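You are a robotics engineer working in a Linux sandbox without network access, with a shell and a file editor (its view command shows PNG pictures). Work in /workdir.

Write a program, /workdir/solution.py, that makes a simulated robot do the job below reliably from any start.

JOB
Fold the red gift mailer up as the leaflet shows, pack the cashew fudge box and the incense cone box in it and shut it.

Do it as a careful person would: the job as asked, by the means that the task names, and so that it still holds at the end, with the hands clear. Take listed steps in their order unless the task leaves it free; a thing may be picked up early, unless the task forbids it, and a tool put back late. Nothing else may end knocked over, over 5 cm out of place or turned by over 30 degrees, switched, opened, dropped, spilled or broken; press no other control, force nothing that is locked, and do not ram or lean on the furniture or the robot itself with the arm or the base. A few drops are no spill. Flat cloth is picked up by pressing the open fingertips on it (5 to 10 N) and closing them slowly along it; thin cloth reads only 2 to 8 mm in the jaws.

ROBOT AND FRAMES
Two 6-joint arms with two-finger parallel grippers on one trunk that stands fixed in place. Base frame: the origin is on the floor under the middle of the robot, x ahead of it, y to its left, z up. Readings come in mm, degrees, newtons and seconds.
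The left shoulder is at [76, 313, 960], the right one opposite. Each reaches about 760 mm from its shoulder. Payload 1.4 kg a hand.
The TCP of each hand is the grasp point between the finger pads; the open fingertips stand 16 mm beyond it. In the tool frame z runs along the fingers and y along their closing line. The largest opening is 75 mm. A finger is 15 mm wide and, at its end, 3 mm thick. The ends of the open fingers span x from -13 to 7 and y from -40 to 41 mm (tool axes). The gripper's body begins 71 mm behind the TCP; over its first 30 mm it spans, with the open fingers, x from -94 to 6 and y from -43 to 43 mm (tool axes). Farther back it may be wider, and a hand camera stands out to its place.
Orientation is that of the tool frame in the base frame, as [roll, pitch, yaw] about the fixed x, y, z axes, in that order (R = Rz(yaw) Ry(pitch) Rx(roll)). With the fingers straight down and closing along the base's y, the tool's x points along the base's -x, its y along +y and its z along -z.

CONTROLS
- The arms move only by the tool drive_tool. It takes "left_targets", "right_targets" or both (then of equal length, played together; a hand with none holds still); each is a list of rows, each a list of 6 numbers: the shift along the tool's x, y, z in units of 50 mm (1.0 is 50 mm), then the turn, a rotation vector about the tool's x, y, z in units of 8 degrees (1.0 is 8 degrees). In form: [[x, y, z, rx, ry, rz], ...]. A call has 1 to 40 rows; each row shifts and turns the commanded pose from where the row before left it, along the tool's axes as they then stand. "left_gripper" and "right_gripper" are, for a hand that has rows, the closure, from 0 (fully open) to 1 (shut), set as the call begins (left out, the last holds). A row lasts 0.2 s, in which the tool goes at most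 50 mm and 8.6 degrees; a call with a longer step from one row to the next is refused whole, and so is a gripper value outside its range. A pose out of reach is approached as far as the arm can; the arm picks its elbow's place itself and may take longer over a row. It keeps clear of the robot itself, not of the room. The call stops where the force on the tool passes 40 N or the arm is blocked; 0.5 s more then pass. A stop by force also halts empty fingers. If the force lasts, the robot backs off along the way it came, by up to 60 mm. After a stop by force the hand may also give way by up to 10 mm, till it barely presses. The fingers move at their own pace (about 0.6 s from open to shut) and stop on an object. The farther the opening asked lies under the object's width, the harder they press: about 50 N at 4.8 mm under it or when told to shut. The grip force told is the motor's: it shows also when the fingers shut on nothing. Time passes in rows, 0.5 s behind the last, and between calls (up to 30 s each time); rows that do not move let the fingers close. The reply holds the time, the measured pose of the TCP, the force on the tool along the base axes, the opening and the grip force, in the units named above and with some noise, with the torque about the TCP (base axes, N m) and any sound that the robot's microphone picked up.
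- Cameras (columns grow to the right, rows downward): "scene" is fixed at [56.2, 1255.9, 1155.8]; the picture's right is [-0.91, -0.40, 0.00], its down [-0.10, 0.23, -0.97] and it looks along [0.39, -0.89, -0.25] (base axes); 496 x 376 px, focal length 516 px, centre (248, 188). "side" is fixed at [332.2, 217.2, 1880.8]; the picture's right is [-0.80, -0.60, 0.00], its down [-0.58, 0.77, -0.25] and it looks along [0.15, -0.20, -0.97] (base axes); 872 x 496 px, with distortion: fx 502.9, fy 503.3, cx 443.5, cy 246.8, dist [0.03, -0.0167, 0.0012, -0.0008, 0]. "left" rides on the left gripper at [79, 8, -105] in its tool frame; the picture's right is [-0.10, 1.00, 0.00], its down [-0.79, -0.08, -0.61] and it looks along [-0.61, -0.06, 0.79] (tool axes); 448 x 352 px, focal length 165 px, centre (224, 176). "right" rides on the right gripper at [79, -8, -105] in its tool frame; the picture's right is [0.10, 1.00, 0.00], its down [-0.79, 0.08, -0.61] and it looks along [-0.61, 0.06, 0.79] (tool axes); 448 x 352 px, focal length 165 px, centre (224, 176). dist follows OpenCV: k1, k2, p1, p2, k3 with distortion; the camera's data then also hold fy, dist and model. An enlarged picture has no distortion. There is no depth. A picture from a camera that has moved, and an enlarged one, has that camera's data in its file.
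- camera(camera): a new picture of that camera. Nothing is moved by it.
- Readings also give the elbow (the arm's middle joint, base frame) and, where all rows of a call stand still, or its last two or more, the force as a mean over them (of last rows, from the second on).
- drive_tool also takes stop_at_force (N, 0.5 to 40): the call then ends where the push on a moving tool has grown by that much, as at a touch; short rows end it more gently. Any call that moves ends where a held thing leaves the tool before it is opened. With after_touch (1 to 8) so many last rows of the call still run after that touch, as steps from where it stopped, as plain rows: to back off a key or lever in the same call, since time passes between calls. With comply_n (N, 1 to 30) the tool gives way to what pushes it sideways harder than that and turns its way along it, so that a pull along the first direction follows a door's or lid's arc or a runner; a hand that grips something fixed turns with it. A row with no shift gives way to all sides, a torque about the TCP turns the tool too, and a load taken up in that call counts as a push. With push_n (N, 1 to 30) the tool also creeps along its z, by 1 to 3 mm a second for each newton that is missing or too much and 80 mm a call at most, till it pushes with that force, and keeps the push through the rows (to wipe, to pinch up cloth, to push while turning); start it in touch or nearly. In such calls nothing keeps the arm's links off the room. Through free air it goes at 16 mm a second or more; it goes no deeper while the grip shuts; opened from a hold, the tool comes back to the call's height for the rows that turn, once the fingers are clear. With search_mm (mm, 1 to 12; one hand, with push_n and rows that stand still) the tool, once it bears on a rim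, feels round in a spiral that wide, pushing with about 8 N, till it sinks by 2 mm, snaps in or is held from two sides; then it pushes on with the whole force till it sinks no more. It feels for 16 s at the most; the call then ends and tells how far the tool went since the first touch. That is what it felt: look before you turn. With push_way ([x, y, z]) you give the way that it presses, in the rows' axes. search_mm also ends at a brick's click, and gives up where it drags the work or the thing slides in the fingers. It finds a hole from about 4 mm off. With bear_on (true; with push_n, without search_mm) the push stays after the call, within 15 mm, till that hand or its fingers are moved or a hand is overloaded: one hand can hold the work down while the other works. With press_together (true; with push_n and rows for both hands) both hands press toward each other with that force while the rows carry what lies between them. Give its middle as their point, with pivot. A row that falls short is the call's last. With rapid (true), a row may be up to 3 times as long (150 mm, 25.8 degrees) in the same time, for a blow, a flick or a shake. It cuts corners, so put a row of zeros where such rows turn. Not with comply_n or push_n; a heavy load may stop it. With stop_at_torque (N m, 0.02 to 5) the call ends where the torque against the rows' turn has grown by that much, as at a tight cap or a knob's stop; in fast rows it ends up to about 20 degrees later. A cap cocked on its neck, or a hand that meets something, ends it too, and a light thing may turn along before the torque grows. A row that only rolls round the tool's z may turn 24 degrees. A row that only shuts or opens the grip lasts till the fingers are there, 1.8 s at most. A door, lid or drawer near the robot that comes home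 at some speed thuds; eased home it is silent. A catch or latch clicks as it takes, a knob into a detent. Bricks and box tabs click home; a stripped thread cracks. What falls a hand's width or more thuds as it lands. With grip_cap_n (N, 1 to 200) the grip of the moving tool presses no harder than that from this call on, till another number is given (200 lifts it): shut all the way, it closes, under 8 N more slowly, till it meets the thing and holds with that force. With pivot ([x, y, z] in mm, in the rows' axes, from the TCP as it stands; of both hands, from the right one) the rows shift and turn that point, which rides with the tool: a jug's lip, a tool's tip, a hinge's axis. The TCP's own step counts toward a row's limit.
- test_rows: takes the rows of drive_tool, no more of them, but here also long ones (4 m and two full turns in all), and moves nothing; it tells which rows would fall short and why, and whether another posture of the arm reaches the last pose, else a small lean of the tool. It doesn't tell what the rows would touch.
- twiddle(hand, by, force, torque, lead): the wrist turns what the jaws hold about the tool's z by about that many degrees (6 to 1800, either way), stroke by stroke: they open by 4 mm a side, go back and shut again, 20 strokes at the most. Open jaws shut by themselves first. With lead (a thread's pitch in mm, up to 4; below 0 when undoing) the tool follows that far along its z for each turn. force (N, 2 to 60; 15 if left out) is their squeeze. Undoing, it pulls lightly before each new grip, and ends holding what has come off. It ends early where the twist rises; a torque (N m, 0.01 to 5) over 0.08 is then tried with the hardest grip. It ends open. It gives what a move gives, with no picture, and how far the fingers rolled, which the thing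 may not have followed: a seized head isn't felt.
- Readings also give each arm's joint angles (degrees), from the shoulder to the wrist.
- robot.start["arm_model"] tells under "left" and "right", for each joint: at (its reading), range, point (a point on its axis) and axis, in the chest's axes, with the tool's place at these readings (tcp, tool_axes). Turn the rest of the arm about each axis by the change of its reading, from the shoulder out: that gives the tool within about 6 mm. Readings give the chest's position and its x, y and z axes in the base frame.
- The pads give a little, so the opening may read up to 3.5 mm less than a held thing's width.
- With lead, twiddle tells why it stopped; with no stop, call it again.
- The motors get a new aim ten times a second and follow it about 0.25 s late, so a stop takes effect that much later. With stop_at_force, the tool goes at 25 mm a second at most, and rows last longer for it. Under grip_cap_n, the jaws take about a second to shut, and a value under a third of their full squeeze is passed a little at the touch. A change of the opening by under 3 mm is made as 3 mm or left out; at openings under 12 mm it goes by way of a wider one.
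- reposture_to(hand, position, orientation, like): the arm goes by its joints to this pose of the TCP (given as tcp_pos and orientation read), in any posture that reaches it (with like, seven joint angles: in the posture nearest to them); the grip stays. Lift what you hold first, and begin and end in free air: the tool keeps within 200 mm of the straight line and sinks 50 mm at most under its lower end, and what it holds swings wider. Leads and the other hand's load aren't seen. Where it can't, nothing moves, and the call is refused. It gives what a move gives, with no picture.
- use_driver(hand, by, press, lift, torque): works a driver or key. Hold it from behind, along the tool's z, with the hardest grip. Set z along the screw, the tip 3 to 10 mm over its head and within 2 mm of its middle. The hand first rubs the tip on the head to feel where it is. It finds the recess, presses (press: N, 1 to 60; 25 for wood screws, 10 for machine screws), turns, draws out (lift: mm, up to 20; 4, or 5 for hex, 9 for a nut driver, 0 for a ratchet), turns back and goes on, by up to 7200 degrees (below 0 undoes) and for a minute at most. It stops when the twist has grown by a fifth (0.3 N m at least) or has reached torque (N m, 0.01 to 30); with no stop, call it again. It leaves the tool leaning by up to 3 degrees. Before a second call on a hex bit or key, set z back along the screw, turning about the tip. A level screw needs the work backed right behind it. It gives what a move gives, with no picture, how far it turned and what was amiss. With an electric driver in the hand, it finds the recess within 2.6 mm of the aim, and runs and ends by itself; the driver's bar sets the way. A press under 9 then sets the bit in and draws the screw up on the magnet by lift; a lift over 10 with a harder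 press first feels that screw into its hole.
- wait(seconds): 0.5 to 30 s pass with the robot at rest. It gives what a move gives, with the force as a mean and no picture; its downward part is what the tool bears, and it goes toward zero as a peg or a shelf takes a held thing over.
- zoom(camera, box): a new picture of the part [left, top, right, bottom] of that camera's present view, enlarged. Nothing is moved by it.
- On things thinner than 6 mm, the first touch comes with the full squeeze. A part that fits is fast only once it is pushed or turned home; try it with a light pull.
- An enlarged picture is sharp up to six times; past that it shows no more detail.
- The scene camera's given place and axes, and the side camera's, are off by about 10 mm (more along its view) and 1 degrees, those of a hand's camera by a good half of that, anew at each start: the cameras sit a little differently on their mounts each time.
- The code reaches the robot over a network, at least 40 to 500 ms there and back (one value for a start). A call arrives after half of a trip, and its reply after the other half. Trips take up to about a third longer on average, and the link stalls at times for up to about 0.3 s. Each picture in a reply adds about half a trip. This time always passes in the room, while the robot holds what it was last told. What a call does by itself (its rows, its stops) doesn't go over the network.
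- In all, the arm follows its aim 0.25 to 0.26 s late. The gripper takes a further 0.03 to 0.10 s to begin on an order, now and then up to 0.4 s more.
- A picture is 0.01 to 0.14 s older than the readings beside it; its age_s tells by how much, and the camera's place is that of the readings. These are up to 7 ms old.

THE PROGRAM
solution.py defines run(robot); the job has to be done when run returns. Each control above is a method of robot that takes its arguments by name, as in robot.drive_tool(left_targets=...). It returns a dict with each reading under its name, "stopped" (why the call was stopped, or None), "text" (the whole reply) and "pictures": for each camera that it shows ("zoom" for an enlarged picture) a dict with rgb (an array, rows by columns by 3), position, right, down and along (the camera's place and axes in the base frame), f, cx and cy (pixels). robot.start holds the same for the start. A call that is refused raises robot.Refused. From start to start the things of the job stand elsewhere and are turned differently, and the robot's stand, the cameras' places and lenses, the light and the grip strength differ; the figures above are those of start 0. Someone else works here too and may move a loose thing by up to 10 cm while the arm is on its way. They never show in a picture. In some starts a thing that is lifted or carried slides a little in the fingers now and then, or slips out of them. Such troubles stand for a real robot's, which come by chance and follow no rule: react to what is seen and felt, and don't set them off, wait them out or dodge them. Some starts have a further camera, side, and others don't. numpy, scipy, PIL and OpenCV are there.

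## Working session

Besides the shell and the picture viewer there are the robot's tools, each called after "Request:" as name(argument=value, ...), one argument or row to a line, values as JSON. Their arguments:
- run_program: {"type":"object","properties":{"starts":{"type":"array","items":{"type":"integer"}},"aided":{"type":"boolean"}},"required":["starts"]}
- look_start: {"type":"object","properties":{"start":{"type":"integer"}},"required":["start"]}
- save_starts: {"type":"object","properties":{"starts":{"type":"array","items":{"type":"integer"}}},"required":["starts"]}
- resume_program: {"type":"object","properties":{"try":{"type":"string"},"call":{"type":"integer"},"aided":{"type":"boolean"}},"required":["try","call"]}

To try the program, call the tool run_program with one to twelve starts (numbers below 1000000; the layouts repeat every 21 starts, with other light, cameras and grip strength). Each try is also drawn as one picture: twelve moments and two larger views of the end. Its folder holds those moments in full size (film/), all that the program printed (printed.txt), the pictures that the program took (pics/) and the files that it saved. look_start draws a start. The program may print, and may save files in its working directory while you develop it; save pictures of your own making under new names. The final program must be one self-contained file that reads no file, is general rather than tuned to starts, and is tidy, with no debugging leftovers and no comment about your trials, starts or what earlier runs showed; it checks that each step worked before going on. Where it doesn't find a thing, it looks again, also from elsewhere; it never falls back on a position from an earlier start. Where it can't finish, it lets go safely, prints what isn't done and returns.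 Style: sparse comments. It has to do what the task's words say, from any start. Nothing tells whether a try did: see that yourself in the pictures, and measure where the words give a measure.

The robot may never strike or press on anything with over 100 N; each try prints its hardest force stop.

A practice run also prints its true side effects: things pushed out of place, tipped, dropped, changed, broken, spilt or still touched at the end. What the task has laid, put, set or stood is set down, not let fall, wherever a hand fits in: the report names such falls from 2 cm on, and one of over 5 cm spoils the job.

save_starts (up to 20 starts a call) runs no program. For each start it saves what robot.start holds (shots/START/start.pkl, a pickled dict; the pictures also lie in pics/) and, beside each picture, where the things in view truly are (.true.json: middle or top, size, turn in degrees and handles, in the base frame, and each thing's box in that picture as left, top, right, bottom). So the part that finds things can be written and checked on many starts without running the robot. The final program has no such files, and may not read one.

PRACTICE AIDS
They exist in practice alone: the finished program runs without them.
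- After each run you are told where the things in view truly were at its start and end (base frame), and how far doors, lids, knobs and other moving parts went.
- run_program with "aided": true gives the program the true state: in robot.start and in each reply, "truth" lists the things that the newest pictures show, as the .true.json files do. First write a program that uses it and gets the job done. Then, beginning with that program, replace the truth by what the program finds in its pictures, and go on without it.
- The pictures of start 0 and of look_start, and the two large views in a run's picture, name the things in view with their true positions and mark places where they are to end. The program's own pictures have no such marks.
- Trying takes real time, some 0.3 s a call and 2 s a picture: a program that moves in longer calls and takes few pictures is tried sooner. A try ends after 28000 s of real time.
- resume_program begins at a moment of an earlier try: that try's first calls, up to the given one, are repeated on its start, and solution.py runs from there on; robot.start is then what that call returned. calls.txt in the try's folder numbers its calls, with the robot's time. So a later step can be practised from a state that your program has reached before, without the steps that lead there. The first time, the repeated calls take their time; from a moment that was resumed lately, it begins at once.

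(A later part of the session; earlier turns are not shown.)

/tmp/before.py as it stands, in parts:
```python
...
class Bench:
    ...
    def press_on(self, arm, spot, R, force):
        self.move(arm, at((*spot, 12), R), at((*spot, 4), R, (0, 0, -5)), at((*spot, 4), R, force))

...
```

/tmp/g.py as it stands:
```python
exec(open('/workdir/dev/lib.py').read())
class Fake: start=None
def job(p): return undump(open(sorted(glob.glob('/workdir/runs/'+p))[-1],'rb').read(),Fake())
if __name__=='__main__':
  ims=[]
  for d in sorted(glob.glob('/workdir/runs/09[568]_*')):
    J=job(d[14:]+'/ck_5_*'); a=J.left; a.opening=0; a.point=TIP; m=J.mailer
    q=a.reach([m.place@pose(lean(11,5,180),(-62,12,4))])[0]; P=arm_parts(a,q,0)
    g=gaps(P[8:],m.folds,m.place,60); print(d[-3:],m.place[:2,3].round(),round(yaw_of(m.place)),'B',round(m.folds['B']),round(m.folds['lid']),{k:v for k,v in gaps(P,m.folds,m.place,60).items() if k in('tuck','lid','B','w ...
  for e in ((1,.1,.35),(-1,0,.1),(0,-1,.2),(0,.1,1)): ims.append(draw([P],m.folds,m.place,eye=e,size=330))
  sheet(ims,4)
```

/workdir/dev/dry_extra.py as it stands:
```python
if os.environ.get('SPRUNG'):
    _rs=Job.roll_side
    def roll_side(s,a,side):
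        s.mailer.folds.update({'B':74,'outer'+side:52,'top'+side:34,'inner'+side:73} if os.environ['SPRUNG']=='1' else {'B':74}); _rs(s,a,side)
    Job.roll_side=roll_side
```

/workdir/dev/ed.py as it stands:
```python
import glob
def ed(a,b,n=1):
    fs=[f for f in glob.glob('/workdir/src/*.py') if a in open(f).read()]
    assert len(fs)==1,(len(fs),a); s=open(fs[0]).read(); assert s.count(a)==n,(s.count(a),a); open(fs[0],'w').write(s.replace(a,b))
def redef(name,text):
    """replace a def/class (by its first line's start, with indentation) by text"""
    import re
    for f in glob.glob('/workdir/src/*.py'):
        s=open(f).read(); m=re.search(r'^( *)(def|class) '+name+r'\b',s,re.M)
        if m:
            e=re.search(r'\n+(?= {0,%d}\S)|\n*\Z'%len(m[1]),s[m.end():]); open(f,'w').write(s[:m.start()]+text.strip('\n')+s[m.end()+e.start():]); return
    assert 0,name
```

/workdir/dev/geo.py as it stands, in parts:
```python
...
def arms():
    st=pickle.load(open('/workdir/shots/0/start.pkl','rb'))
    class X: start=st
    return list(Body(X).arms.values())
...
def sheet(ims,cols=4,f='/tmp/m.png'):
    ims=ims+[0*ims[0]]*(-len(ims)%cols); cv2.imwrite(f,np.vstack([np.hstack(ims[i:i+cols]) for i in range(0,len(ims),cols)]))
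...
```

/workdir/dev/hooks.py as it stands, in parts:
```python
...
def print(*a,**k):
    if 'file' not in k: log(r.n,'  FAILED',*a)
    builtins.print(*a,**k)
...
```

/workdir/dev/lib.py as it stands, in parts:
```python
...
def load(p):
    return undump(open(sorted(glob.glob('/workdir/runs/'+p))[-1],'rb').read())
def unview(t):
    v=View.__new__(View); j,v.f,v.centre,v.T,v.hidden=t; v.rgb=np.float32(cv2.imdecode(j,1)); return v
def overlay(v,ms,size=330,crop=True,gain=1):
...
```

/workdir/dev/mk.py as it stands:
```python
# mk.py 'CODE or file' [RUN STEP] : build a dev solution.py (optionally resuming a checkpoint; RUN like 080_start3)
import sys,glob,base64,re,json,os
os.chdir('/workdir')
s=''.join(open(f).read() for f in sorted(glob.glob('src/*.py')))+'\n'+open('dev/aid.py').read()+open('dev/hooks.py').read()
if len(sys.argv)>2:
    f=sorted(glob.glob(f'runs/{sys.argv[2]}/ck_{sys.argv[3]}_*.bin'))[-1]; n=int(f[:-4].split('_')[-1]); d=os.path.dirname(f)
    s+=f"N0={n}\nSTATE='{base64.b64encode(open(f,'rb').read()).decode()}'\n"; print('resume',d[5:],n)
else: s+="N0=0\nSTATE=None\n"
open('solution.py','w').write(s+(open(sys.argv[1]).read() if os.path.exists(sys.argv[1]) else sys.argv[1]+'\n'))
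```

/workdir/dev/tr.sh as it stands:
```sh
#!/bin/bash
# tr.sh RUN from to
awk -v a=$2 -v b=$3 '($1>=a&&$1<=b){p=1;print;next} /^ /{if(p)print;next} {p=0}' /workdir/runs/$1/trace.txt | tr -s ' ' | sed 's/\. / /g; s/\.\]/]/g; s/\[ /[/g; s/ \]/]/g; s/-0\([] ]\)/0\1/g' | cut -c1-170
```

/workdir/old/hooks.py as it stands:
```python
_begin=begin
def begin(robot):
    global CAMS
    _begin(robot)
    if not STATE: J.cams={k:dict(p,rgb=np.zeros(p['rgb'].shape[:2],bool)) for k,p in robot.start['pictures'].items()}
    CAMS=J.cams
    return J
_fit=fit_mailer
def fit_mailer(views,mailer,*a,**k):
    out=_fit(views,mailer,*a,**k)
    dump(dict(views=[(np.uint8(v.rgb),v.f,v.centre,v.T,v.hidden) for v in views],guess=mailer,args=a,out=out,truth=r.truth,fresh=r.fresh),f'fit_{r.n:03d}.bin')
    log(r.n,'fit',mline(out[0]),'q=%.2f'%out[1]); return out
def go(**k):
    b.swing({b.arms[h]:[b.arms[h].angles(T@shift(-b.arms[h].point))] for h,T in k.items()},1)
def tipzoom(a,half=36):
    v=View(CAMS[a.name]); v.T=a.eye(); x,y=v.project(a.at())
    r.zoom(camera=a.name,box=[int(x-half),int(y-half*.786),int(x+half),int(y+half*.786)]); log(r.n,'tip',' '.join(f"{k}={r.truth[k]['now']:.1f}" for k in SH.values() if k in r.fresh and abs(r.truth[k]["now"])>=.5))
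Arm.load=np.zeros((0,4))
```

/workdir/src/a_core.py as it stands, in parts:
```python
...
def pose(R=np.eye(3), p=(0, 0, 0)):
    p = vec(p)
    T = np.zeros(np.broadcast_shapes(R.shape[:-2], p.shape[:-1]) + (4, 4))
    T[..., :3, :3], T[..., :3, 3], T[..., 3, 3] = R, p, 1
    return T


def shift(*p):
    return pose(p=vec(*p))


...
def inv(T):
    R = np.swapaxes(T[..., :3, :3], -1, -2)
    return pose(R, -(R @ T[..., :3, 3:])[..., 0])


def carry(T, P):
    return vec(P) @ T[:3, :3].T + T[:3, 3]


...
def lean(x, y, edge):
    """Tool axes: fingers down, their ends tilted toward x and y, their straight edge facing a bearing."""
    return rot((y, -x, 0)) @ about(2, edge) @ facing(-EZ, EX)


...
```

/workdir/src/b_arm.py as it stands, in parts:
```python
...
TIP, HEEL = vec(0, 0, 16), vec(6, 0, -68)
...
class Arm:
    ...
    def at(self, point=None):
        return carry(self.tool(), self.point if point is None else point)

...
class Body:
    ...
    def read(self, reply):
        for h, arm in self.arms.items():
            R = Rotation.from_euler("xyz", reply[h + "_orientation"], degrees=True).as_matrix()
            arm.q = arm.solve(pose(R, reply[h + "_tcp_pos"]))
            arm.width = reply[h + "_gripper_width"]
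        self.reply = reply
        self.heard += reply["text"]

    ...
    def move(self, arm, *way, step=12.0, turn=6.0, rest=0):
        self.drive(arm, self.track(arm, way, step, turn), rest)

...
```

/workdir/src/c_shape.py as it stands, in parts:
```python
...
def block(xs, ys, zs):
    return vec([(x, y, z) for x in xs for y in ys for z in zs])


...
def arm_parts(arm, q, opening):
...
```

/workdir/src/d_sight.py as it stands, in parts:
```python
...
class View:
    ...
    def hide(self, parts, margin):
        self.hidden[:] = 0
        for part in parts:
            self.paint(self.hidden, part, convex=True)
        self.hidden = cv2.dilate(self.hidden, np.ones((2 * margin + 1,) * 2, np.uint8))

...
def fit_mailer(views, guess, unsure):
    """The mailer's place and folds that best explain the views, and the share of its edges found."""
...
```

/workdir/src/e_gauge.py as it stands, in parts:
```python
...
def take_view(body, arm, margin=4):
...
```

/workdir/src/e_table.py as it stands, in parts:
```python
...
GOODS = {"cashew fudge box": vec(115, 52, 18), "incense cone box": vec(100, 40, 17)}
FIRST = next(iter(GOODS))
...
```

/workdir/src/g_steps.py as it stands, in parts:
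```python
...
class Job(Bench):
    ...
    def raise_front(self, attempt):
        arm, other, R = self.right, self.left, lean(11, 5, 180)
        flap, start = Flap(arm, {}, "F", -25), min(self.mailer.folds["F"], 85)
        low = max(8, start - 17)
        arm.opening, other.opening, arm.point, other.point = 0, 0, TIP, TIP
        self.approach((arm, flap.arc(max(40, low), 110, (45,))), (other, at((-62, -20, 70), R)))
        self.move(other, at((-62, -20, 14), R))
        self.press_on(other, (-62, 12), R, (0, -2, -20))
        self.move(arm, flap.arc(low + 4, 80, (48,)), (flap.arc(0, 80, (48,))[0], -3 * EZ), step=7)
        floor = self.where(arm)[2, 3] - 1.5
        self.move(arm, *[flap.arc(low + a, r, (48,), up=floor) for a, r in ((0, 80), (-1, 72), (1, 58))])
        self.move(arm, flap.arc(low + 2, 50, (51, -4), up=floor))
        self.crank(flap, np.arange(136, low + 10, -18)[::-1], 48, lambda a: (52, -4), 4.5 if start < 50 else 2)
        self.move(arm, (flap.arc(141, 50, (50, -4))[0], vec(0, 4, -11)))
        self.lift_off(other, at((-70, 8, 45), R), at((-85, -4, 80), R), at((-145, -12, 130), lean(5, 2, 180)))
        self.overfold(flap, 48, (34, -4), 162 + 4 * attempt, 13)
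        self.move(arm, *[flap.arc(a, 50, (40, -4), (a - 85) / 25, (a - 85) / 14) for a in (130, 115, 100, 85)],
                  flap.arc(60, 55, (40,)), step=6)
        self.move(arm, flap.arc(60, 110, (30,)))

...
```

```bash
cd /workdir && python3 - <<'EOF'
exec(open('/workdir/dev/ed.py').read())
ed('''        self.move(other, at((-62, -20, 14), R))
        self.press_on(other, (-62, 12), R, (0, -2, -20))''','''        self.press_on(other, (-62, 12), lean(11, 14, 180), (0, -2, -20))  # leaning, so the wrist misses the lid's edge
        self.move(other, at((-62, 12, 4), R, (0, -2, -20)), turn=3)''')
ed('''self.right, self.left, lean(11, 5, 180)''','''self.right, self.left, lean(11, 6, 180)''')
EOF
python3 dev/mk.py 'STOP=6' 098_start754 5; sh dev/tr.sh 098_start754 165 200 | head -30
```

```text
resume 098_start754 159
170 5 back_off l [-54 -14 18] [-54 -15 19] [0 0 0] [0 0 0] 0.0 41.0
171 5 back_off l [-61 -14 47] [-64 -14 47] [0 0 0] [0 0 0] 0.0 40.4
172 5 back_off l [-68 -14 96] [-67 -15 96] [0 0 0] [0 0 0] 0.0 40.7
173 5 park l [-162 97 298] [-163 96 300] [0 0 0] [0 0 -2] 74.9 0.2
174 5 back_off r [-18 -145 73] [-18 -145 73] [0 0 0] [0 0 0] 0.0 36.7
175 5 back_off r [-18 -166 94] [-16 -165 94] [0 0 0] [0 -1 0] 0.0 37.1
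176 5 back_off r [-18 -187 136] [-18 -186 135] [0 0 0] [0 -1 1] 0.0 36.9
177 5 park r [-90 -504 299] [-91 -502 299] [0 0 0] [0 0 -1] 74.9 0.1
182 5 travel r [-25 -146 72] [-25 -147 72] [0 0 0] [0 0 1] 0.0 38.8
183 5 travel l [-62 -20 70] [-63 -21 70] [0 0 0] [0 0 0] 0.0 36.2
188 5 press_on l [-62 12 4] [-68 10 5] [0 -2 -20] [0 -1 -22] 0.0 36.8
189 5 raise_front r [-25 -142 1] [-27 -145 3] [0 0 -3] [1 2 -4] 0.0 38.9
190 5 raise_front r [-25 -119 12] [-24 -121 13] [0 0 0] [0 1 -1] 0.0 39.1
191 5 raise_front r [-25 -111 11] [-34 -117 7] [0 0 0] [1 2 0] 0.0 38.3
192 5 crank r [-25 -104 24] [-31 -105 29] [0 2.1 4] [1 4 2] 0.0 38.5
193 5 crank r [-25 -95 36] [-31 -97 37] [0 2.8 2.7] [1 5 0] 0.0 39.0
194 5 crank r [-25 -83 45] [-30 -91 36] [0 3.7 1.8] [0 6 1] 0.0 38.7
195 5 crank r [-25 -68 49] [-30 -72 43] [0 5.8 0.8] [0 6 2] 0.0 39.0
196 5 crank r [-25 -53 49] [-27 -50 52] [0 6.5 -1.1] [0 5 -1] 0.0 39.3
197 5 crank r [-25 -39 44] [-26 -36 45] [0 5.5 -2.9] [0 4 -2] 0.0 38.7
198 5 crank r [-25 -27 35] [-25 -28 36] [0 4.2 -4.3] [0 5 -5] 0.0 38.7
199 5 raise_front r [-25 -23 33] [-26 -27 31] [0 4 -11] [0 6 -13] 0.0 39.6
200 5 lift_off l [-145 -12 130] [-146 -11 130] [0 0 0] [0 0 0] 0.0 36.7
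```

Request:
resume_program(
  try="098_start754",
  call=159,
  aided=true,
)

```text
start 754: the program ran to its end; ended at 458 s after 32 calls; force stops 0; side effects: none; picture: runs/099_start754/film.png
truly, at the start (base frame, mm): red gift mailer middle [457.0, 232.0, 741.0], turned -95.0 degrees; cashew fudge box middle [426.0, -187.0, 753.0], turned 12.0 degrees; red gift mailer inside top [461.0, 232.0, 743.0], turned -95.0 degrees; incense cone box middle [404.0, -97.0, 752.0], turned 17.0 degrees; red gift mailer front wall middle [365.0, 240.0, 741.0], turned to 0.0 degrees (shut 90.0, open 0.0); red gift mailer right front ear middle [356.0, 113.0, 741.0], turned to -0.0 degrees (shut 90.0, open 0.0); red gift mailer left front ear middle [377.0, 367.0, 741.0], turned to -0.0 degrees (shut 90.0, open 0.0); red gift mailer right outer wall middle [446.0, 98.0, 741.0], turned to 0.0 degrees (shut 90.0, open 0.0); red gift mailer left outer wall middle [469.0, 367.0, 741.0], turned to 0.0 degrees (shut 90.0, open 0.0); red gift mailer right wall top middle [443.0, 63.0, 741.0], turned to 0.0 degrees (shut 90.0, open 0.0); red gift mailer left wall top middle [471.0, 401.0, 741.0], turned to 0.0 degrees (shut 90.0, open 0.0); red gift mailer back wall middle [550.0, 224.0, 741.0], turned to -0.0 degrees (shut 90.0, open 0.0); red gift mailer right inner wall middle [441.0, 29.0, 741.0], turned to 0.0 degrees (shut 90.0, open 0.0); red gift mailer right back ear middle [538.0, 98.0, 741.0], turned to 0.0 degrees (shut 90.0, open 0.0); red gift mailer left inner wall middle [474.0, 436.0, 741.0], turned to 0.0 degrees (shut 90.0, open 0.0); red gift mailer left back ear middle [559.0, 351.0, 741.0], turned to 0.0 degrees (shut 90.0,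 open 0.0)
truly, at the end (base frame, mm): red gift mailer middle [422.0, 204.0, 741.0], turned -11.0 degrees; cashew fudge box middle [426.0, -187.0, 753.0], turned 12.0 degrees; red gift mailer inside top [423.0, 208.0, 743.0], turned -11.0 degrees; incense cone box middle [404.0, -97.0, 752.0], turned 17.0 degrees; red gift mailer left lid wing middle [319.0, 277.0, 865.0], turned to 0.1 degrees (shut 90.0, open 0.0); red gift mailer front wall middle [410.0, 145.0, 773.0], turned to 91.8 degrees (shut 90.0, open 0.0); red gift mailer left front ear middle [286.0, 156.0, 772.0], turned to -29.6 degrees (shut 90.0, open 0.0); red gift mailer left outer wall middle [290.0, 231.0, 742.0], turned to 0.0 degrees (shut 90.0, open 0.0); red gift mailer left wall top middle [256.0, 238.0, 742.0], turned to 0.3 degrees (shut 90.0, open 0.0); red gift mailer left inner wall middle [222.0, 245.0, 742.0], turned to 0.0 degrees (shut 90.0, open 0.0); red gift mailer left back ear middle [320.0, 304.0, 773.0], turned to -41.3 degrees (shut 90.0, open 0.0); red gift mailer right front ear middle [529.0, 107.0, 772.0], turned to -29.6 degrees (shut 90.0, open 0.0); red gift mailer lid middle [433.0, 254.0, 864.0], turned to 1.0 degrees (shut 90.0, open 0.0); red gift mailer tuck flap middle [431.0, 247.0, 951.0], turned to -1.2 degrees (shut 90.0, open 0.0); red gift mailer back wall middle [434.0, 262.0, 773.0], turned to 94.4 degrees (shut 90.0, open 0.0); red gift mailer right outer wall middle [555.0, 178.0, 742.0], turned to 0.0 degrees (shut 90.0, open 0.0)
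truly, parts that move: red gift mailer front wall turns from 90 (shut) to 0 (open) degrees: 0 at the start, 0 to 154.9 on the way, 91.8 at the end; red gift mailer right front ear turns from 90 (shut) to 0 (open) degrees: -0 at the start, -48.5 to -0 on the way, -29.6 at the end; red gift mailer left front ear turns from 90 (shut) to 0 (open) degrees: -0 at the start, -48.5 to -0 on the way, -29.6 at the end; red gift mailer right outer wall turns from 90 (shut) to 0 (open) degrees: 0 at the start, 0 to 0.8 on the way, 0 at the end; red gift mailer left outer wall turns from 90 (shut) to 0 (open) degrees: 0 at the start, 0 to 1.7 on the way, 0 at the end; red gift mailer right wall top turns from 90 (shut) to 0 (open) degrees: 0 at the start, 0 to 0 on the way, 0 at the end; red gift mailer left wall top turns from 90 (shut) to 0 (open) degrees: 0 at the start, 0 to 0.3 on the way, 0.3 at the end; red gift mailer back wall turns from 90 (shut) to 0 (open) degrees: -0 at the start, -0 to 163.5 on the way, 94.4 at the end
```

```bash
cd /workdir && sh dev/tr.sh 099_start754 0 400 | head -30; cat runs/099_start754/log.txt; cat src/*.py > solution.py; awk 'length>120' solution.py; python3 dev/dry.py 0 7 2>&1 | tail -8
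```

```text
160 5 travel r [-25 -146 72] [-22 -148 73] [0 0 0] [0 1 0] 0.0 36.8
162 5 travel l [-62 -20 70] [-64 -20 69] [0 0 0] [0 0 1] 0.0 41.0
167 5 press_on l [-62 12 4] [-69 9 5] [0 -2 -20] [0 -1 -21] 0.0 41.8
168 5 raise_front l [-62 12 4] [-68 9 5] [0 -2 -20] [0 -1 -21] 0.0 41.0
169 5 raise_front r [-25 -142 1] [-26 -145 3] [0 0 -3] [0 2 -4] 0.0 36.8
170 5 raise_front r [-25 -119 12] [-24 -121 13] [0 0 0] [0 1 -1] 0.0 37.2
171 5 raise_front r [-25 -111 12] [-32 -117 8] [0 0 0] [1 2 0] 0.0 36.6
172 5 crank r [-25 -104 24] [-31 -105 28] [0 2.1 4] [1 6 1] 0.0 36.7
173 5 crank r [-25 -95 36] [-31 -96 38] [0 3 2.9] [1 6 0] 0.0 36.7
174 5 crank r [-25 -83 45] [-30 -92 37] [0 3.7 1.8] [1 8 0] 0.0 37.5
175 5 crank r [-25 -68 49] [-30 -70 45] [0 5.9 0.8] [0 6 1] 0.0 36.2
176 5 crank r [-25 -53 49] [-27 -50 52] [0 6.3 -1.1] [0 5 -1] 0.0 36.6
177 5 crank r [-25 -39 44] [-25 -37 46] [0 5.4 -2.9] [0 5 -3] 0.0 37.4
178 5 crank r [-25 -27 35] [-25 -29 37] [0 4.1 -4.3] [0 5 -5] 0.0 36.3
179 5 raise_front r [-25 -23 33] [-25 -27 31] [0 4 -11] [0 6 -13] 0.0 36.9
180 5 lift_off l [-145 -12 130] [-149 -12 129] [0 0 0] [0 0 2] 0.0 40.8
181 5 overfold r [-25 -23 30] [-25 -15 25] [0 3.6 -15.6] [0 1 -15] 0.0 36.9
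182 5 overfold r [-25 -17 18] [-25 -13 22] [0 4.5 -19.7] [0 5 -20] 0.0 36.1
183 5 overfold r [-25 -16 16] [-26 -12 20] [0 5.1 -21.9] [0 5 -22] 0.0 37.3
184 5 overfold r [-25 -16 16] [-26 -11 16] [0 5.5 -23.8] [0 5 -24] 0.0 36.9
185 5 overfold r [-25 -22 29] [-27 -24 21] [0 1.6 -6.8] [0 0 -5] 0.0 36.8
186 5 raise_front r [-25 -89 49] [-24 -90 46] [0 0 0] [0 0 1] 0.0 36.6
187 5 raise_front r [-25 -117 97] [-25 -115 97] [0 0 0] [0 -1 0] 0.0 36.5
== 5 stand the front wall up call 159 0s clock 394.5
166  look 434,181,-7 d6 q92 VIS off8
172   read 31/51.0 [-4.4  3.8]
173   read 46/50.4 [-3.8  4.1]
174   read 49/47.0 [-5.5  5.7]
175   read 78/44.2 [0.1 5.9]
176   read 103/51.8 [0.3 5.5]
177   read 119/50.3 [-0.3  5.4]
178   read 133/48.4 [-0.2  7. ]
181   read 154/52.2 [-5.5 13.7]
182   read 157/52.9 [-3.6 20.5]
183   read 160/52.8 [-3.  22.7]
184   read 163/52.2 [-1.9 24.4]
191  look 441,199,-12 d30 q91 F=92 earFL=-30 earFR=-30 VIS earFR:-18/-30
END 6 191 88s
         ~~~~^^^
  File "solution", line 1793, in pack
  File "solution", line 387, in move
  File "/workdir/dev/dry.py", line 17, in drive
    P=[arm_parts(x,x.q,x.opening) for x in s.arms.values()]; Q=P[a.side<0]; note('arms',armgap(*P)); note('beam',armgap(Q[:-1],[block((-75,156),(-400,400),(830,895))])[:2])
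                                                                                        ~~~~~~^^^^
  File "<string>", line 35, in armgap
IndexError: list index out of range
```

```bash
cd /workdir && head -8 dev/dry.py | cut -c1-250; for d in runs/096_* runs/098_*; do grep -B1 "^== 6" $d/log.txt | head -1; done
```

```text
# dry.py layouts... [-v] : ideal robot, no physics; per step joint room and gaps. SHOW=step draws that step
import os,sys,pickle,traceback,glob,json,time
exec(compile(''.join(open(f).read() for f in sorted(glob.glob('/workdir/src/*.py'))),'solution','exec')); exec(open('/workdir/dev/geo.py').read())
V='-v' in sys.argv; IMS=[]; SHOW=eval(os.environ.get('SHOW','-1')); exec(os.environ.get('SET',''))
class Fake:
    class Refused(Exception): pass
    def __getattr__(s,n): return lambda **k:dict(s.start,text='clock',stopped=None)
MOV={1:[],2:['F','earF'],3:['B','earB','lid','wing','tuck'],4:['B','earB','lid','wing','tuck'],5:['F','earF'],6:['earBR'],7:['earFR'],8:['earBL'],9:['earFL'],12:['outerL','topL','innerL'],10:['outerR','topR','innerR'],11:['outerR','topR','innerR','ea
202  look 422,201,-8 d23 q81 F=89 earFL=-21 earFR=-19
165  look 432,202,-4 d17 q90 F=89 earFL=-21 earFR=-20
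178  look 442,207,-9 d34 q86 F=87 earFL=-13 earFR=-14
174  look 441,210,-9 d28 q90 F=90 earFL=-26 earFR=-20
190  look 425,201,-12 d13 q82 F=90 earFL=-25 earFR=-4
177  look 441,201,-6 d21 q84 F=90 earFL=-22 earFR=-21
194  look 429,198,-7 d17 q87 F=88 earFL=-19 earFR=-19
183  look 439,192,-9 d14 q87 F=87 earFL=-15 earFR=-20
155  look 433,193,-10 d25 q92 F=89 earFL=-17 earFR=-20
153  look 427,197,-2 d16 q84 F=89 earFL=-20 earFR=-23
185  look 442,195,-5 d10 q84 F=87 earFL=-17 earFR=-20
163  look 434,211,-7 d20 q90 F=92 earFL=-31 earFR=-20
190  look 439,193,-12 d30 q88 F=90 earFL=-21 earFR=-21
210  look 440,200,-9 d22 q79 F=92 earFL=-33 earFR=-33 VIS earFR:-17/-33
```

```bash
cd /workdir && sed -i '4i load_parts=lambda arm:[]' dev/dry.py && python3 dev/dry.py 0 7 2>&1 | tail -8 | cut -c1-300; cat src/*.py > solution.py; python3 -c "
import solution as s, numpy as np
print(len(open('solution.py').read().splitlines()))"; python3 -m pyflakes solution.py 2>&1 | head
```

```text
0 5 stand the front wall up [433. 188.] arms=(9,plate,f2,lift_off)
0 11 lock the right wall [400. 202.] card=(-10,rf3,wingR,press_top)
0 13 lock the left wall [400. 202.] card=(-12,lj5,tuck,press_top)
7 5 stand the front wall up [433. 188.] arms=(9,plate,f2,lift_off)
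7 11 lock the right wall [400. 202.] card=(-10,rf3,wingR,press_top)
7 13 lock the left wall [400. 202.] card=(-12,lj5,tuck,press_top)
2037
python3.13: No module named pyflakes
```

```bash
cd /workdir && cat > /tmp/h3.py <<'EOF'
__name__='x'; exec(open('/tmp/g.py').read())
J=job('098_start751/ck_14_*'); D=load('098_start751/fit_0423.bin'); vs=[unview(v) for v in D['views']]
for a,q,w in zip((J.left,J.right),D['q'],D['width']): a.q=q; a.width=w
arm=J.right; name=FIRST; hold=pose(lean(-28,0,0),(-4,0,GOODS[name][2]-10.5))
balls = block(np.linspace(-0.4, 0.4, 5), (-0.27, 0.27), (0.25, 0.75)) * GOODS[name]
arm.load = np.c_[carry(shift(TIP) @ inv(hold), balls), [12] * len(balls)]
picture_from=lambda body,name: vs[name=='right']
t=time.time(); out=[take_view(J.body,a) for a in (J.left,J.right)]; print(time.time()-t)
for v in vs[2:]: v.hide([part for arm in J.body.arms.values() for part in arm_parts(arm, arm.q, arm.width)],5); v.doubt=4
m,q=fit_mailer(vs,D['guess'],[]); print(q)
sheet([overlay(v,[m,m]) for v in vs],4)
EOF
python3 /tmp/h3.py
```

```text
0.023317575454711914
0.8419019106246681
```

View /tmp/m.png

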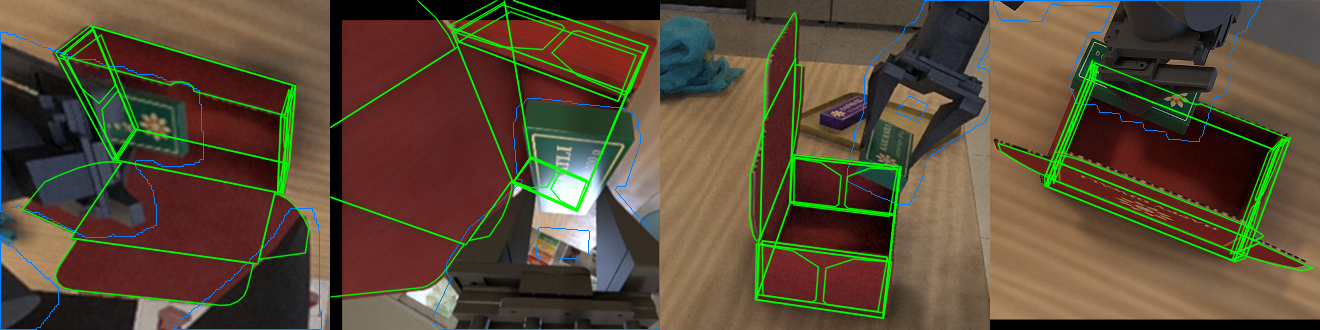

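Request:
run_program(
  starts=[840,842,844,845,847,849,851,854,855,856,859,860],
)

```text
start 840: the program ran to its end; ended at 1082 s after 642 calls; force stops 0; side effects: none; picture: runs/100_start840/film.png
truly, at the start (base frame, mm): red gift mailer middle [498.0, 226.0, 741.0], turned -86.0 degrees; cashew fudge box middle [460.0, -269.0, 753.0], turned -88.0 degrees; red gift mailer inside top [502.0, 226.0, 743.0], turned -86.0 degrees; incense cone box middle [553.0, -263.0, 752.0], turned -83.0 degrees; red gift mailer left inner wall middle [485.0, 430.0, 741.0], turned to 0.0 degrees (shut 90.0, open 0.0); red gift mailer left front ear middle [398.0, 348.0, 741.0], turned to -0.0 degrees (shut 90.0, open 0.0); red gift mailer left wall top middle [487.0, 396.0, 741.0], turned to 0.0 degrees (shut 90.0, open 0.0); red gift mailer right front ear middle [414.0, 93.0, 741.0], turned to -0.0 degrees (shut 90.0, open 0.0); red gift mailer right inner wall middle [510.0, 22.0, 741.0], turned to 0.0 degrees (shut 90.0, open 0.0); red gift mailer left outer wall middle [489.0, 361.0, 741.0], turned to 0.0 degrees (shut 90.0, open 0.0); gold gift tray middle [505.0, -266.0, 746.0], turned -86.0 degrees; red gift mailer right wall top middle [508.0, 57.0, 741.0], turned to 0.0 degrees (shut 90.0, open 0.0); red gift mailer right outer wall middle [506.0, 91.0, 741.0], turned to 0.0 degrees (shut 90.0, open 0.0); red gift mailer left back ear middle [581.0, 359.0, 741.0], turned to 0.0 degrees (shut 90.0, open 0.0); red gift mailer front wall middle [405.0, 220.0, 741.0], turned to 0.0 degrees (shut 90.0, open 0.0); red gift mailer right back ear middle [597.0, 105.0, 741.0], turned to 0.0 degrees (shut 90.0, open 0.0)
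truly, at the end (base frame, mm): red gift mailer middle [440.0, 200.0, 741.0], turned -10.0 degrees; cashew fudge box middle [449.0, 229.0, 752.0], turned 171.0 degrees; red gift mailer inside top [441.0, 204.0, 743.0], turned -10.0 degrees; incense cone box middle [443.0, 171.0, 751.0], turned 173.0 degrees; red gift mailer left wall top middle [341.0, 218.0, 805.0], turned to 90.2 degrees (shut 90.0, open 0.0); red gift mailer left back ear middle [347.0, 250.0, 771.0], turned to 89.6 degrees (shut 90.0, open 0.0); red gift mailer left lid wing middle [351.0, 216.0, 779.0], turned to 94.9 degrees (shut 90.0, open 0.0); red gift mailer left outer wall middle [338.0, 218.0, 773.0], turned to 89.6 degrees (shut 90.0, open 0.0); red gift mailer left inner wall middle [345.0, 217.0, 773.0], turned to 89.1 degrees (shut 90.0, open 0.0); red gift mailer left front ear middle [336.0, 184.0, 772.0], turned to 89.5 degrees (shut 90.0, open 0.0); red gift mailer lid middle [440.0, 201.0, 802.0], turned to 91.0 degrees (shut 90.0, open 0.0); red gift mailer back wall middle [450.0, 260.0, 773.0], turned to 91.2 degrees (shut 90.0, open 0.0); red gift mailer tuck flap middle [430.0, 142.0, 772.0], turned to 88.6 degrees (shut 90.0, open 0.0); red gift mailer front wall middle [429.0, 139.0, 773.0], turned to 89.2 degrees (shut 90.0, open 0.0); red gift mailer right wall top middle [539.0, 183.0, 805.0], turned to 90.1 degrees (shut 90.0, open 0.0); gold gift tray middle [505.0, -266.0, 746.0], turned -86.0 degrees
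truly, parts that move: red gift mailer left inner wall turns from 90 (shut) to 0 (open) degrees: 0 at the start, 0 to 108.1 on the way, 89.1 at the end; red gift mailer left front ear turns from 90 (shut) to 0 (open) degrees: -0 at the start, -32.9 to 169 on the way, 89.5 at the end; red gift mailer left wall top turns from 90 (shut) to 0 (open) degrees: 0 at the start, -0.1 to 99.6 on the way, 90.2 at the end; red gift mailer right front ear turns from 90 (shut) to 0 (open) degrees: -0 at the start, -32.9 to 166.3 on the way, 89.5 at the end; red gift mailer right inner wall turns from 90 (shut) to 0 (open) degrees: 0 at the start, 0 to 109.4 on the way, 89.2 at the end; red gift mailer left outer wall turns from 90 (shut) to 0 (open) degrees: 0 at the start, 0 to 90.4 on the way, 89.6 at the end; red gift mailer right wall top turns from 90 (shut) to 0 (open) degrees: 0 at the start, 0 to 98 on the way, 90.1 at the end; red gift mailer right outer wall turns from 90 (shut) to 0 (open) degrees: 0 at the start, 0 to 90.4 on the way, 89.6 at the end

start 842: the program ran to its end; ended at 1018 s after 610 calls; force stops 0; side effects: none; picture: runs/100_start842/film.png
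truly, at the start (base frame, mm): red gift mailer middle [480.0, 270.0, 741.0], turned 43.0 degrees; cashew fudge box middle [402.0, -98.0, 753.0], turned -134.0 degrees; red gift mailer inside top [477.0, 273.0, 743.0], turned 43.0 degrees; incense cone box middle [471.0, -160.0, 752.0], turned -129.0 degrees; red gift mailer tuck flap middle [295.0, 470.0, 741.0], turned to -0.0 degrees (shut 90.0, open 0.0); red gift mailer lid middle [355.0, 406.0, 741.0], turned to 0.0 degrees (shut 90.0, open 0.0); red gift mailer right lid wing middle [439.0, 484.0, 741.0], turned to 0.0 degrees (shut 90.0, open 0.0); red gift mailer left lid wing middle [269.0, 328.0, 741.0], turned to 0.0 degrees (shut 90.0, open 0.0); red gift mailer back wall middle [417.0, 338.0, 741.0], turned to -0.0 degrees (shut 90.0, open 0.0); red gift mailer right back ear middle [511.0, 424.0, 741.0], turned to 0.0 degrees (shut 90.0, open 0.0); gold gift tray middle [435.0, -128.0, 746.0], turned -132.0 degrees; red gift mailer left back ear middle [324.0, 251.0, 741.0], turned to 0.0 degrees (shut 90.0, open 0.0); red gift mailer right outer wall middle [579.0, 361.0, 741.0], turned to 0.0 degrees (shut 90.0, open 0.0); red gift mailer right wall top middle [605.0, 385.0, 741.0], turned to 0.0 degrees (shut 90.0, open 0.0)
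truly, at the end (base frame, mm): red gift mailer middle [434.0, 188.0, 741.0], turned -10.0 degrees; cashew fudge box middle [444.0, 218.0, 752.0], turned -10.0 degrees; red gift mailer inside top [434.0, 192.0, 743.0], turned -10.0 degrees; incense cone box middle [438.0, 159.0, 751.0], turned -7.0 degrees; red gift mailer left wall top middle [335.0, 205.0, 805.0], turned to 89.9 degrees (shut 90.0, open 0.0); red gift mailer left back ear middle [341.0, 238.0, 771.0], turned to 89.6 degrees (shut 90.0, open 0.0); red gift mailer left lid wing middle [345.0, 204.0, 779.0], turned to 94.6 degrees (shut 90.0, open 0.0); red gift mailer left outer wall middle [332.0, 206.0, 773.0], turned to 89.6 degrees (shut 90.0, open 0.0); red gift mailer left inner wall middle [339.0, 205.0, 774.0], turned to 89.4 degrees (shut 90.0, open 0.0); red gift mailer left front ear middle [329.0, 171.0, 772.0], turned to 89.5 degrees (shut 90.0, open 0.0); red gift mailer lid middle [434.0, 188.0, 802.0], turned to 91.0 degrees (shut 90.0, open 0.0); red gift mailer back wall middle [444.0, 248.0, 773.0], turned to 91.2 degrees (shut 90.0, open 0.0); red gift mailer tuck flap middle [424.0, 130.0, 772.0], turned to 88.6 degrees (shut 90.0, open 0.0); red gift mailer front wall middle [423.0, 127.0, 773.0], turned to 89.2 degrees (shut 90.0, open 0.0); gold gift tray middle [435.0, -128.0, 746.0], turned -132.0 degrees; red gift mailer right wall top middle [532.0, 171.0, 805.0], turned to 89.7 degrees (shut 90.0, open 0.0)
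truly, parts that move: red gift mailer tuck flap turns from 90 (shut) to 0 (open) degrees: -0 at the start, -0.8 to 122.9 on the way, 88.6 at the end; red gift mailer lid turns from 90 (shut) to 0 (open) degrees: 0 at the start, -7.3 to 91 on the way, 91 at the end; red gift mailer right lid wing turns from 90 (shut) to 0 (open) degrees: 0 at the start, -0.1 to 172 on the way, 95 at the end; red gift mailer left lid wing turns from 90 (shut) to 0 (open) degrees: 0 at the start, -0.2 to 172 on the way, 94.6 at the end; red gift mailer back wall turns from 90 (shut) to 0 (open) degrees: -0 at the start, -0 to 157.9 on the way, 91.2 at the end; red gift mailer right back ear turns from 90 (shut) to 0 (open) degrees: 0 at the start, -69.1 to 161.3 on the way, 89.6 at the end; red gift mailer left back ear turns from 90 (shut) to 0 (open) degrees: 0 at the start, -69.1 to 156.6 on the way, 89.6 at the end; red gift mailer right outer wall turns from 90 (shut) to 0 (open) degrees: 0 at the start, 0 to 90.4 on the way, 89.6 at the end

start 844: the program ran to its end; ended at 1190 s after 626 calls; force stops 0; side effects: none; picture: runs/100_start844/film.png
truly, at the start (base frame, mm): red gift mailer middle [405.0, 277.0, 741.0], turned -39.0 degrees; cashew fudge box middle [380.0, -206.0, 753.0], turned 1.0 degrees; red gift mailer inside top [407.0, 280.0, 743.0], turned -39.0 degrees; incense cone box middle [376.0, -113.0, 752.0], turned 6.0 degrees; red gift mailer front wall middle [347.0, 204.0, 741.0], turned to 0.0 degrees (shut 90.0, open 0.0); red gift mailer left front ear middle [248.0, 285.0, 741.0], turned to -0.0 degrees (shut 90.0, open 0.0); red gift mailer left outer wall middle [300.0, 361.0, 741.0], turned to 0.0 degrees (shut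 90.0, open 0.0); red gift mailer right front ear middle [446.0, 125.0, 741.0], turned to -0.0 degrees (shut 90.0, open 0.0); red gift mailer left wall top middle [273.0, 383.0, 741.0], turned to 0.0 degrees (shut 90.0, open 0.0); red gift mailer back wall middle [464.0, 349.0, 741.0], turned to -0.0 degrees (shut 90.0, open 0.0); red gift mailer left inner wall middle [246.0, 405.0, 741.0], turned to 0.0 degrees (shut 90.0, open 0.0); red gift mailer right outer wall middle [510.0, 192.0, 741.0], turned to 0.0 degrees (shut 90.0, open 0.0); red gift mailer left back ear middle [364.0, 428.0, 741.0], turned to 0.0 degrees (shut 90.0, open 0.0); red gift mailer right wall top middle [537.0, 170.0, 741.0], turned to 0.0 degrees (shut 90.0, open 0.0); red gift mailer right back ear middle [562.0, 268.0, 741.0], turned to 0.0 degrees (shut 90.0, open 0.0); red gift mailer right inner wall middle [564.0, 148.0, 741.0], turned to 0.0 degrees (shut 90.0, open 0.0)
truly, at the end (base frame, mm): red gift mailer middle [423.0, 191.0, 741.0], turned -10.0 degrees; cashew fudge box middle [443.0, 216.0, 752.0], turned 169.0 degrees; red gift mailer inside top [424.0, 195.0, 743.0], turned -10.0 degrees; incense cone box middle [427.0, 161.0, 751.0], turned 171.0 degrees; red gift mailer left wall top middle [325.0, 209.0, 805.0], turned to 90.0 degrees (shut 90.0, open 0.0); red gift mailer left back ear middle [331.0, 241.0, 771.0], turned to 89.6 degrees (shut 90.0, open 0.0); red gift mailer left lid wing middle [335.0, 207.0, 779.0], turned to 95.5 degrees (shut 90.0, open 0.0); red gift mailer left outer wall middle [322.0, 209.0, 773.0], turned to 89.6 degrees (shut 90.0, open 0.0); red gift mailer left inner wall middle [329.0, 208.0, 773.0], turned to 89.3 degrees (shut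 90.0, open 0.0); red gift mailer lid middle [423.0, 191.0, 802.0], turned to 91.0 degrees (shut 90.0, open 0.0); red gift mailer back wall middle [434.0, 251.0, 773.0], turned to 91.2 degrees (shut 90.0, open 0.0); red gift mailer tuck flap middle [413.0, 133.0, 772.0], turned to 88.6 degrees (shut 90.0, open 0.0); red gift mailer front wall middle [412.0, 130.0, 773.0], turned to 89.2 degrees (shut 90.0, open 0.0); gold gift tray middle [387.0, -151.0, 746.0], turned 4.0 degrees; red gift mailer right wall top middle [522.0, 173.0, 805.0], turned to 89.4 degrees (shut 90.0, open 0.0); red gift mailer right lid wing middle [512.0, 175.0, 779.0], turned to 95.7 degrees (shut 90.0, open 0.0)
truly, parts that move: red gift mailer front wall turns from 90 (shut) to 0 (open) degrees: 0 at the start, 0 to 154.5 on the way, 89.2 at the end; red gift mailer left front ear turns from 90 (shut) to 0 (open) degrees: -0 at the start, -47.1 to 167.4 on the way, 89.5 at the end; red gift mailer left outer wall turns from 90 (shut) to 0 (open) degrees: 0 at the start, 0 to 90.4 on the way, 89.6 at the end; red gift mailer right front ear turns from 90 (shut) to 0 (open) degrees: -0 at the start, -47.1 to 163.8 on the way, 89.5 at the end; red gift mailer left wall top turns from 90 (shut) to 0 (open) degrees: 0 at the start, 0 to 99.6 on the way, 90 at the end; red gift mailer back wall turns from 90 (shut) to 0 (open) degrees: -0 at the start, -0 to 162.4 on the way, 91.2 at the end; red gift mailer left inner wall turns from 90 (shut) to 0 (open) degrees: 0 at the start, 0 to 109.9 on the way, 89.3 at the end; red gift mailer right outer wall turns from 90 (shut) to 0 (open) degrees: 0 at the start, 0 to 90.4 on the way, 89.6 at the end

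start 845: the program ran to its end; ended at 1233 s after 621 calls; force stops 0; side effects: none; picture: runs/100_start845/film.png
truly, at the start (base frame, mm): red gift mailer middle [469.0, 141.0, 741.0], turned -56.0 degrees; cashew fudge box middle [452.0, -222.0, 753.0], turned -21.0 degrees; red gift mailer inside top [472.0, 143.0, 743.0], turned -56.0 degrees; incense cone box middle [483.0, -135.0, 752.0], turned -16.0 degrees; red gift mailer left front ear middle [322.0, 195.0, 741.0], turned to -0.0 degrees (shut 90.0, open 0.0); red gift mailer front wall middle [393.0, 89.0, 741.0], turned to 0.0 degrees (shut 90.0, open 0.0); red gift mailer left outer wall middle [393.0, 253.0, 741.0], turned to 0.0 degrees (shut 90.0, open 0.0); red gift mailer left wall top middle [373.0, 281.0, 741.0], turned to 0.0 degrees (shut 90.0, open 0.0); red gift mailer left inner wall middle [354.0, 310.0, 741.0], turned to 0.0 degrees (shut 90.0, open 0.0); red gift mailer left back ear middle [473.0, 298.0, 741.0], turned to 0.0 degrees (shut 90.0, open 0.0); red gift mailer right front ear middle [465.0, -16.0, 741.0], turned to -0.0 degrees (shut 90.0, open 0.0); red gift mailer back wall middle [546.0, 194.0, 741.0], turned to -0.0 degrees (shut 90.0, open 0.0); red gift mailer right outer wall middle [545.0, 30.0, 741.0], turned to 0.0 degrees (shut 90.0, open 0.0); red gift mailer right wall top middle [565.0, 1.0, 741.0], turned to 0.0 degrees (shut 90.0, open 0.0); red gift mailer left lid wing middle [557.0, 341.0, 741.0], turned to 0.0 degrees (shut 90.0, open 0.0); red gift mailer right back ear middle [617.0, 88.0, 741.0], turned to 0.0 degrees (shut 90.0, open 0.0)
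truly, at the end (base frame, mm): red gift mailer middle [439.0, 196.0, 741.0], turned -11.0 degrees; cashew fudge box middle [454.0, 225.0, 752.0], turned 170.0 degrees; red gift mailer inside top [440.0, 200.0, 743.0], turned -11.0 degrees; incense cone box middle [445.0, 167.0, 751.0], turned 171.0 degrees; red gift mailer left wall top middle [341.0, 216.0, 805.0], turned to 89.8 degrees (shut 90.0, open 0.0); red gift mailer left back ear middle [348.0, 249.0, 771.0], turned to 89.6 degrees (shut 90.0, open 0.0); red gift mailer left lid wing middle [350.0, 214.0, 779.0], turned to 93.8 degrees (shut 90.0, open 0.0); red gift mailer left outer wall middle [338.0, 217.0, 773.0], turned to 89.6 degrees (shut 90.0, open 0.0); red gift mailer left inner wall middle [345.0, 215.0, 774.0], turned to 89.5 degrees (shut 90.0, open 0.0); red gift mailer left front ear middle [334.0, 182.0, 772.0], turned to 89.5 degrees (shut 90.0, open 0.0); red gift mailer lid middle [439.0, 197.0, 802.0], turned to 91.0 degrees (shut 90.0, open 0.0); red gift mailer back wall middle [451.0, 256.0, 773.0], turned to 91.2 degrees (shut 90.0, open 0.0); red gift mailer tuck flap middle [428.0, 139.0, 772.0], turned to 88.6 degrees (shut 90.0, open 0.0); red gift mailer front wall middle [427.0, 136.0, 773.0], turned to 89.2 degrees (shut 90.0, open 0.0); gold gift tray middle [467.0, -180.0, 746.0], turned -19.0 degrees; red gift mailer right wall top middle [537.0, 177.0, 805.0], turned to 89.3 degrees (shut 90.0, open 0.0)
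truly, parts that move: red gift mailer left front ear turns from 90 (shut) to 0 (open) degrees: -0 at the start, -30.5 to 168 on the way, 89.5 at the end; red gift mailer front wall turns from 90 (shut) to 0 (open) degrees: 0 at the start, 0 to 150 on the way, 89.2 at the end; red gift mailer left outer wall turns from 90 (shut) to 0 (open) degrees: 0 at the start, 0 to 90.4 on the way, 89.6 at the end; red gift mailer left wall top turns from 90 (shut) to 0 (open) degrees: 0 at the start, 0 to 99.7 on the way, 89.8 at the end; red gift mailer left inner wall turns from 90 (shut) to 0 (open) degrees: 0 at the start, 0 to 107.6 on the way, 89.5 at the end; red gift mailer left back ear turns from 90 (shut) to 0 (open) degrees: 0 at the start, -69.4 to 159.6 on the way, 89.6 at the end; red gift mailer right front ear turns from 90 (shut) to 0 (open) degrees: -0 at the start, -30.5 to 165.2 on the way, 89.5 at the end; red gift mailer back wall turns from 90 (shut) to 0 (open) degrees: -0 at the start, -0 to 161.5 on the way, 91.2 at the end

start 847: the program ran to its end; ended at 1154 s after 605 calls; force stops 0; side effects: none; picture: runs/100_start847/film.png
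truly, at the start (base frame, mm): red gift mailer middle [498.0, 224.0, 741.0], turned -60.0 degrees; cashew fudge box middle [391.0, -28.0, 753.0], turned 169.0 degrees; red gift mailer inside top [502.0, 226.0, 743.0], turned -60.0 degrees; incense cone box middle [376.0, -120.0, 752.0], turned 174.0 degrees; red gift mailer front wall middle [418.0, 177.0, 741.0], turned to 0.0 degrees (shut 90.0, open 0.0); red gift mailer left front ear middle [355.0, 288.0, 741.0], turned to -0.0 degrees (shut 90.0, open 0.0); red gift mailer right front ear middle [483.0, 67.0, 741.0], turned to -0.0 degrees (shut 90.0, open 0.0); red gift mailer left outer wall middle [431.0, 341.0, 741.0], turned to 0.0 degrees (shut 90.0, open 0.0); red gift mailer left wall top middle [413.0, 371.0, 741.0], turned to 0.0 degrees (shut 90.0, open 0.0); red gift mailer left inner wall middle [396.0, 400.0, 741.0], turned to 0.0 degrees (shut 90.0, open 0.0); gold gift tray middle [384.0, -72.0, 746.0], turned 171.0 degrees; red gift mailer right outer wall middle [566.0, 107.0, 741.0], turned to 0.0 degrees (shut 90.0, open 0.0); red gift mailer left back ear middle [514.0, 380.0, 741.0], turned to 0.0 degrees (shut 90.0, open 0.0); red gift mailer back wall middle [579.0, 270.0, 741.0], turned to -0.0 degrees (shut 90.0, open 0.0); red gift mailer right wall top middle [583.0, 77.0, 741.0], turned to 0.0 degrees (shut 90.0, open 0.0); red gift mailer right inner wall middle [600.0, 47.0, 741.0], turned to 0.0 degrees (shut 90.0, open 0.0)
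truly, at the end (base frame, mm): red gift mailer middle [431.0, 199.0, 741.0], turned -10.0 degrees; cashew fudge box middle [442.0, 228.0, 752.0], turned -10.0 degrees; red gift mailer inside top [432.0, 203.0, 743.0], turned -10.0 degrees; incense cone box middle [437.0, 170.0, 751.0], turned -7.0 degrees; red gift mailer left wall top middle [333.0, 217.0, 805.0], turned to 89.7 degrees (shut 90.0, open 0.0); red gift mailer left back ear middle [339.0, 250.0, 771.0], turned to 89.6 degrees (shut 90.0, open 0.0); red gift mailer left lid wing middle [342.0, 215.0, 779.0], turned to 94.1 degrees (shut 90.0, open 0.0); red gift mailer left outer wall middle [329.0, 218.0, 773.0], turned to 89.6 degrees (shut 90.0, open 0.0); red gift mailer left inner wall middle [336.0, 216.0, 774.0], turned to 89.7 degrees (shut 90.0, open 0.0); red gift mailer left front ear middle [327.0, 183.0, 772.0], turned to 89.5 degrees (shut 90.0, open 0.0); red gift mailer lid middle [431.0, 199.0, 802.0], turned to 91.0 degrees (shut 90.0, open 0.0); red gift mailer back wall middle [442.0, 259.0, 773.0], turned to 91.2 degrees (shut 90.0, open 0.0); red gift mailer tuck flap middle [421.0, 141.0, 772.0], turned to 88.6 degrees (shut 90.0, open 0.0); red gift mailer front wall middle [420.0, 138.0, 773.0], turned to 89.2 degrees (shut 90.0, open 0.0); red gift mailer right wall top middle [530.0, 181.0, 805.0], turned to 89.7 degrees (shut 90.0, open 0.0); red gift mailer right lid wing middle [520.0, 183.0, 779.0], turned to 93.8 degrees (shut 90.0, open 0.0)
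truly, parts that move: red gift mailer front wall turns from 90 (shut) to 0 (open) degrees: 0 at the start, 0 to 150.8 on the way, 89.2 at the end; red gift mailer left front ear turns from 90 (shut) to 0 (open) degrees: -0 at the start, -34.9 to 165 on the way, 89.5 at the end; red gift mailer right front ear turns from 90 (shut) to 0 (open) degrees: -0 at the start, -34.9 to 167 on the way, 89.5 at the end; red gift mailer left outer wall turns from 90 (shut) to 0 (open) degrees: 0 at the start, 0 to 90.4 on the way, 89.6 at the end; red gift mailer left wall top turns from 90 (shut) to 0 (open) degrees: 0 at the start, 0 to 99.4 on the way, 89.7 at the end; red gift mailer left inner wall turns from 90 (shut) to 0 (open) degrees: 0 at the start, 0 to 107.6 on the way, 89.7 at the end; red gift mailer right outer wall turns from 90 (shut) to 0 (open) degrees: 0 at the start, 0 to 90.4 on the way, 89.6 at the end; red gift mailer left back ear turns from 90 (shut) to 0 (open) degrees: 0 at the start, -70.5 to 159 on the way, 89.6 at the end

start 849: the program ran to its end; ended at 1317 s after 773 calls; force stops 0; side effects: none; picture: runs/100_start849/film.png
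truly, at the start (base frame, mm): red gift mailer middle [415.0, 355.0, 741.0], turned -148.0 degrees; cashew fudge box middle [334.0, -117.0, 753.0], turned -99.0 degrees; red gift mailer inside top [417.0, 351.0, 743.0], turned -148.0 degrees; incense cone box middle [427.0, -128.0, 752.0], turned -94.0 degrees; red gift mailer right outer wall middle [300.0, 284.0, 741.0], turned to 0.0 degrees (shut 90.0, open 0.0); red gift mailer right wall top middle [270.0, 266.0, 741.0], turned to 0.0 degrees (shut 90.0, open 0.0); red gift mailer right back ear middle [355.0, 210.0, 741.0], turned to 0.0 degrees (shut 90.0, open 0.0); red gift mailer right inner wall middle [241.0, 248.0, 741.0], turned to 0.0 degrees (shut 90.0, open 0.0); red gift mailer right front ear middle [258.0, 366.0, 741.0], turned to -0.0 degrees (shut 90.0, open 0.0); red gift mailer back wall middle [464.0, 275.0, 741.0], turned to -0.0 degrees (shut 90.0, open 0.0); red gift mailer front wall middle [366.0, 434.0, 741.0], turned to 0.0 degrees (shut 90.0, open 0.0); gold gift tray middle [379.0, -122.0, 746.0], turned -97.0 degrees; red gift mailer right lid wing middle [414.0, 136.0, 741.0], turned to 0.0 degrees (shut 90.0, open 0.0); red gift mailer lid middle [512.0, 198.0, 741.0], turned to 0.0 degrees (shut 90.0, open 0.0); red gift mailer left outer wall middle [530.0, 426.0, 741.0], turned to 0.0 degrees (shut 90.0, open 0.0); red gift mailer left back ear middle [572.0, 344.0, 741.0], turned to 0.0 degrees (shut 90.0, open 0.0)
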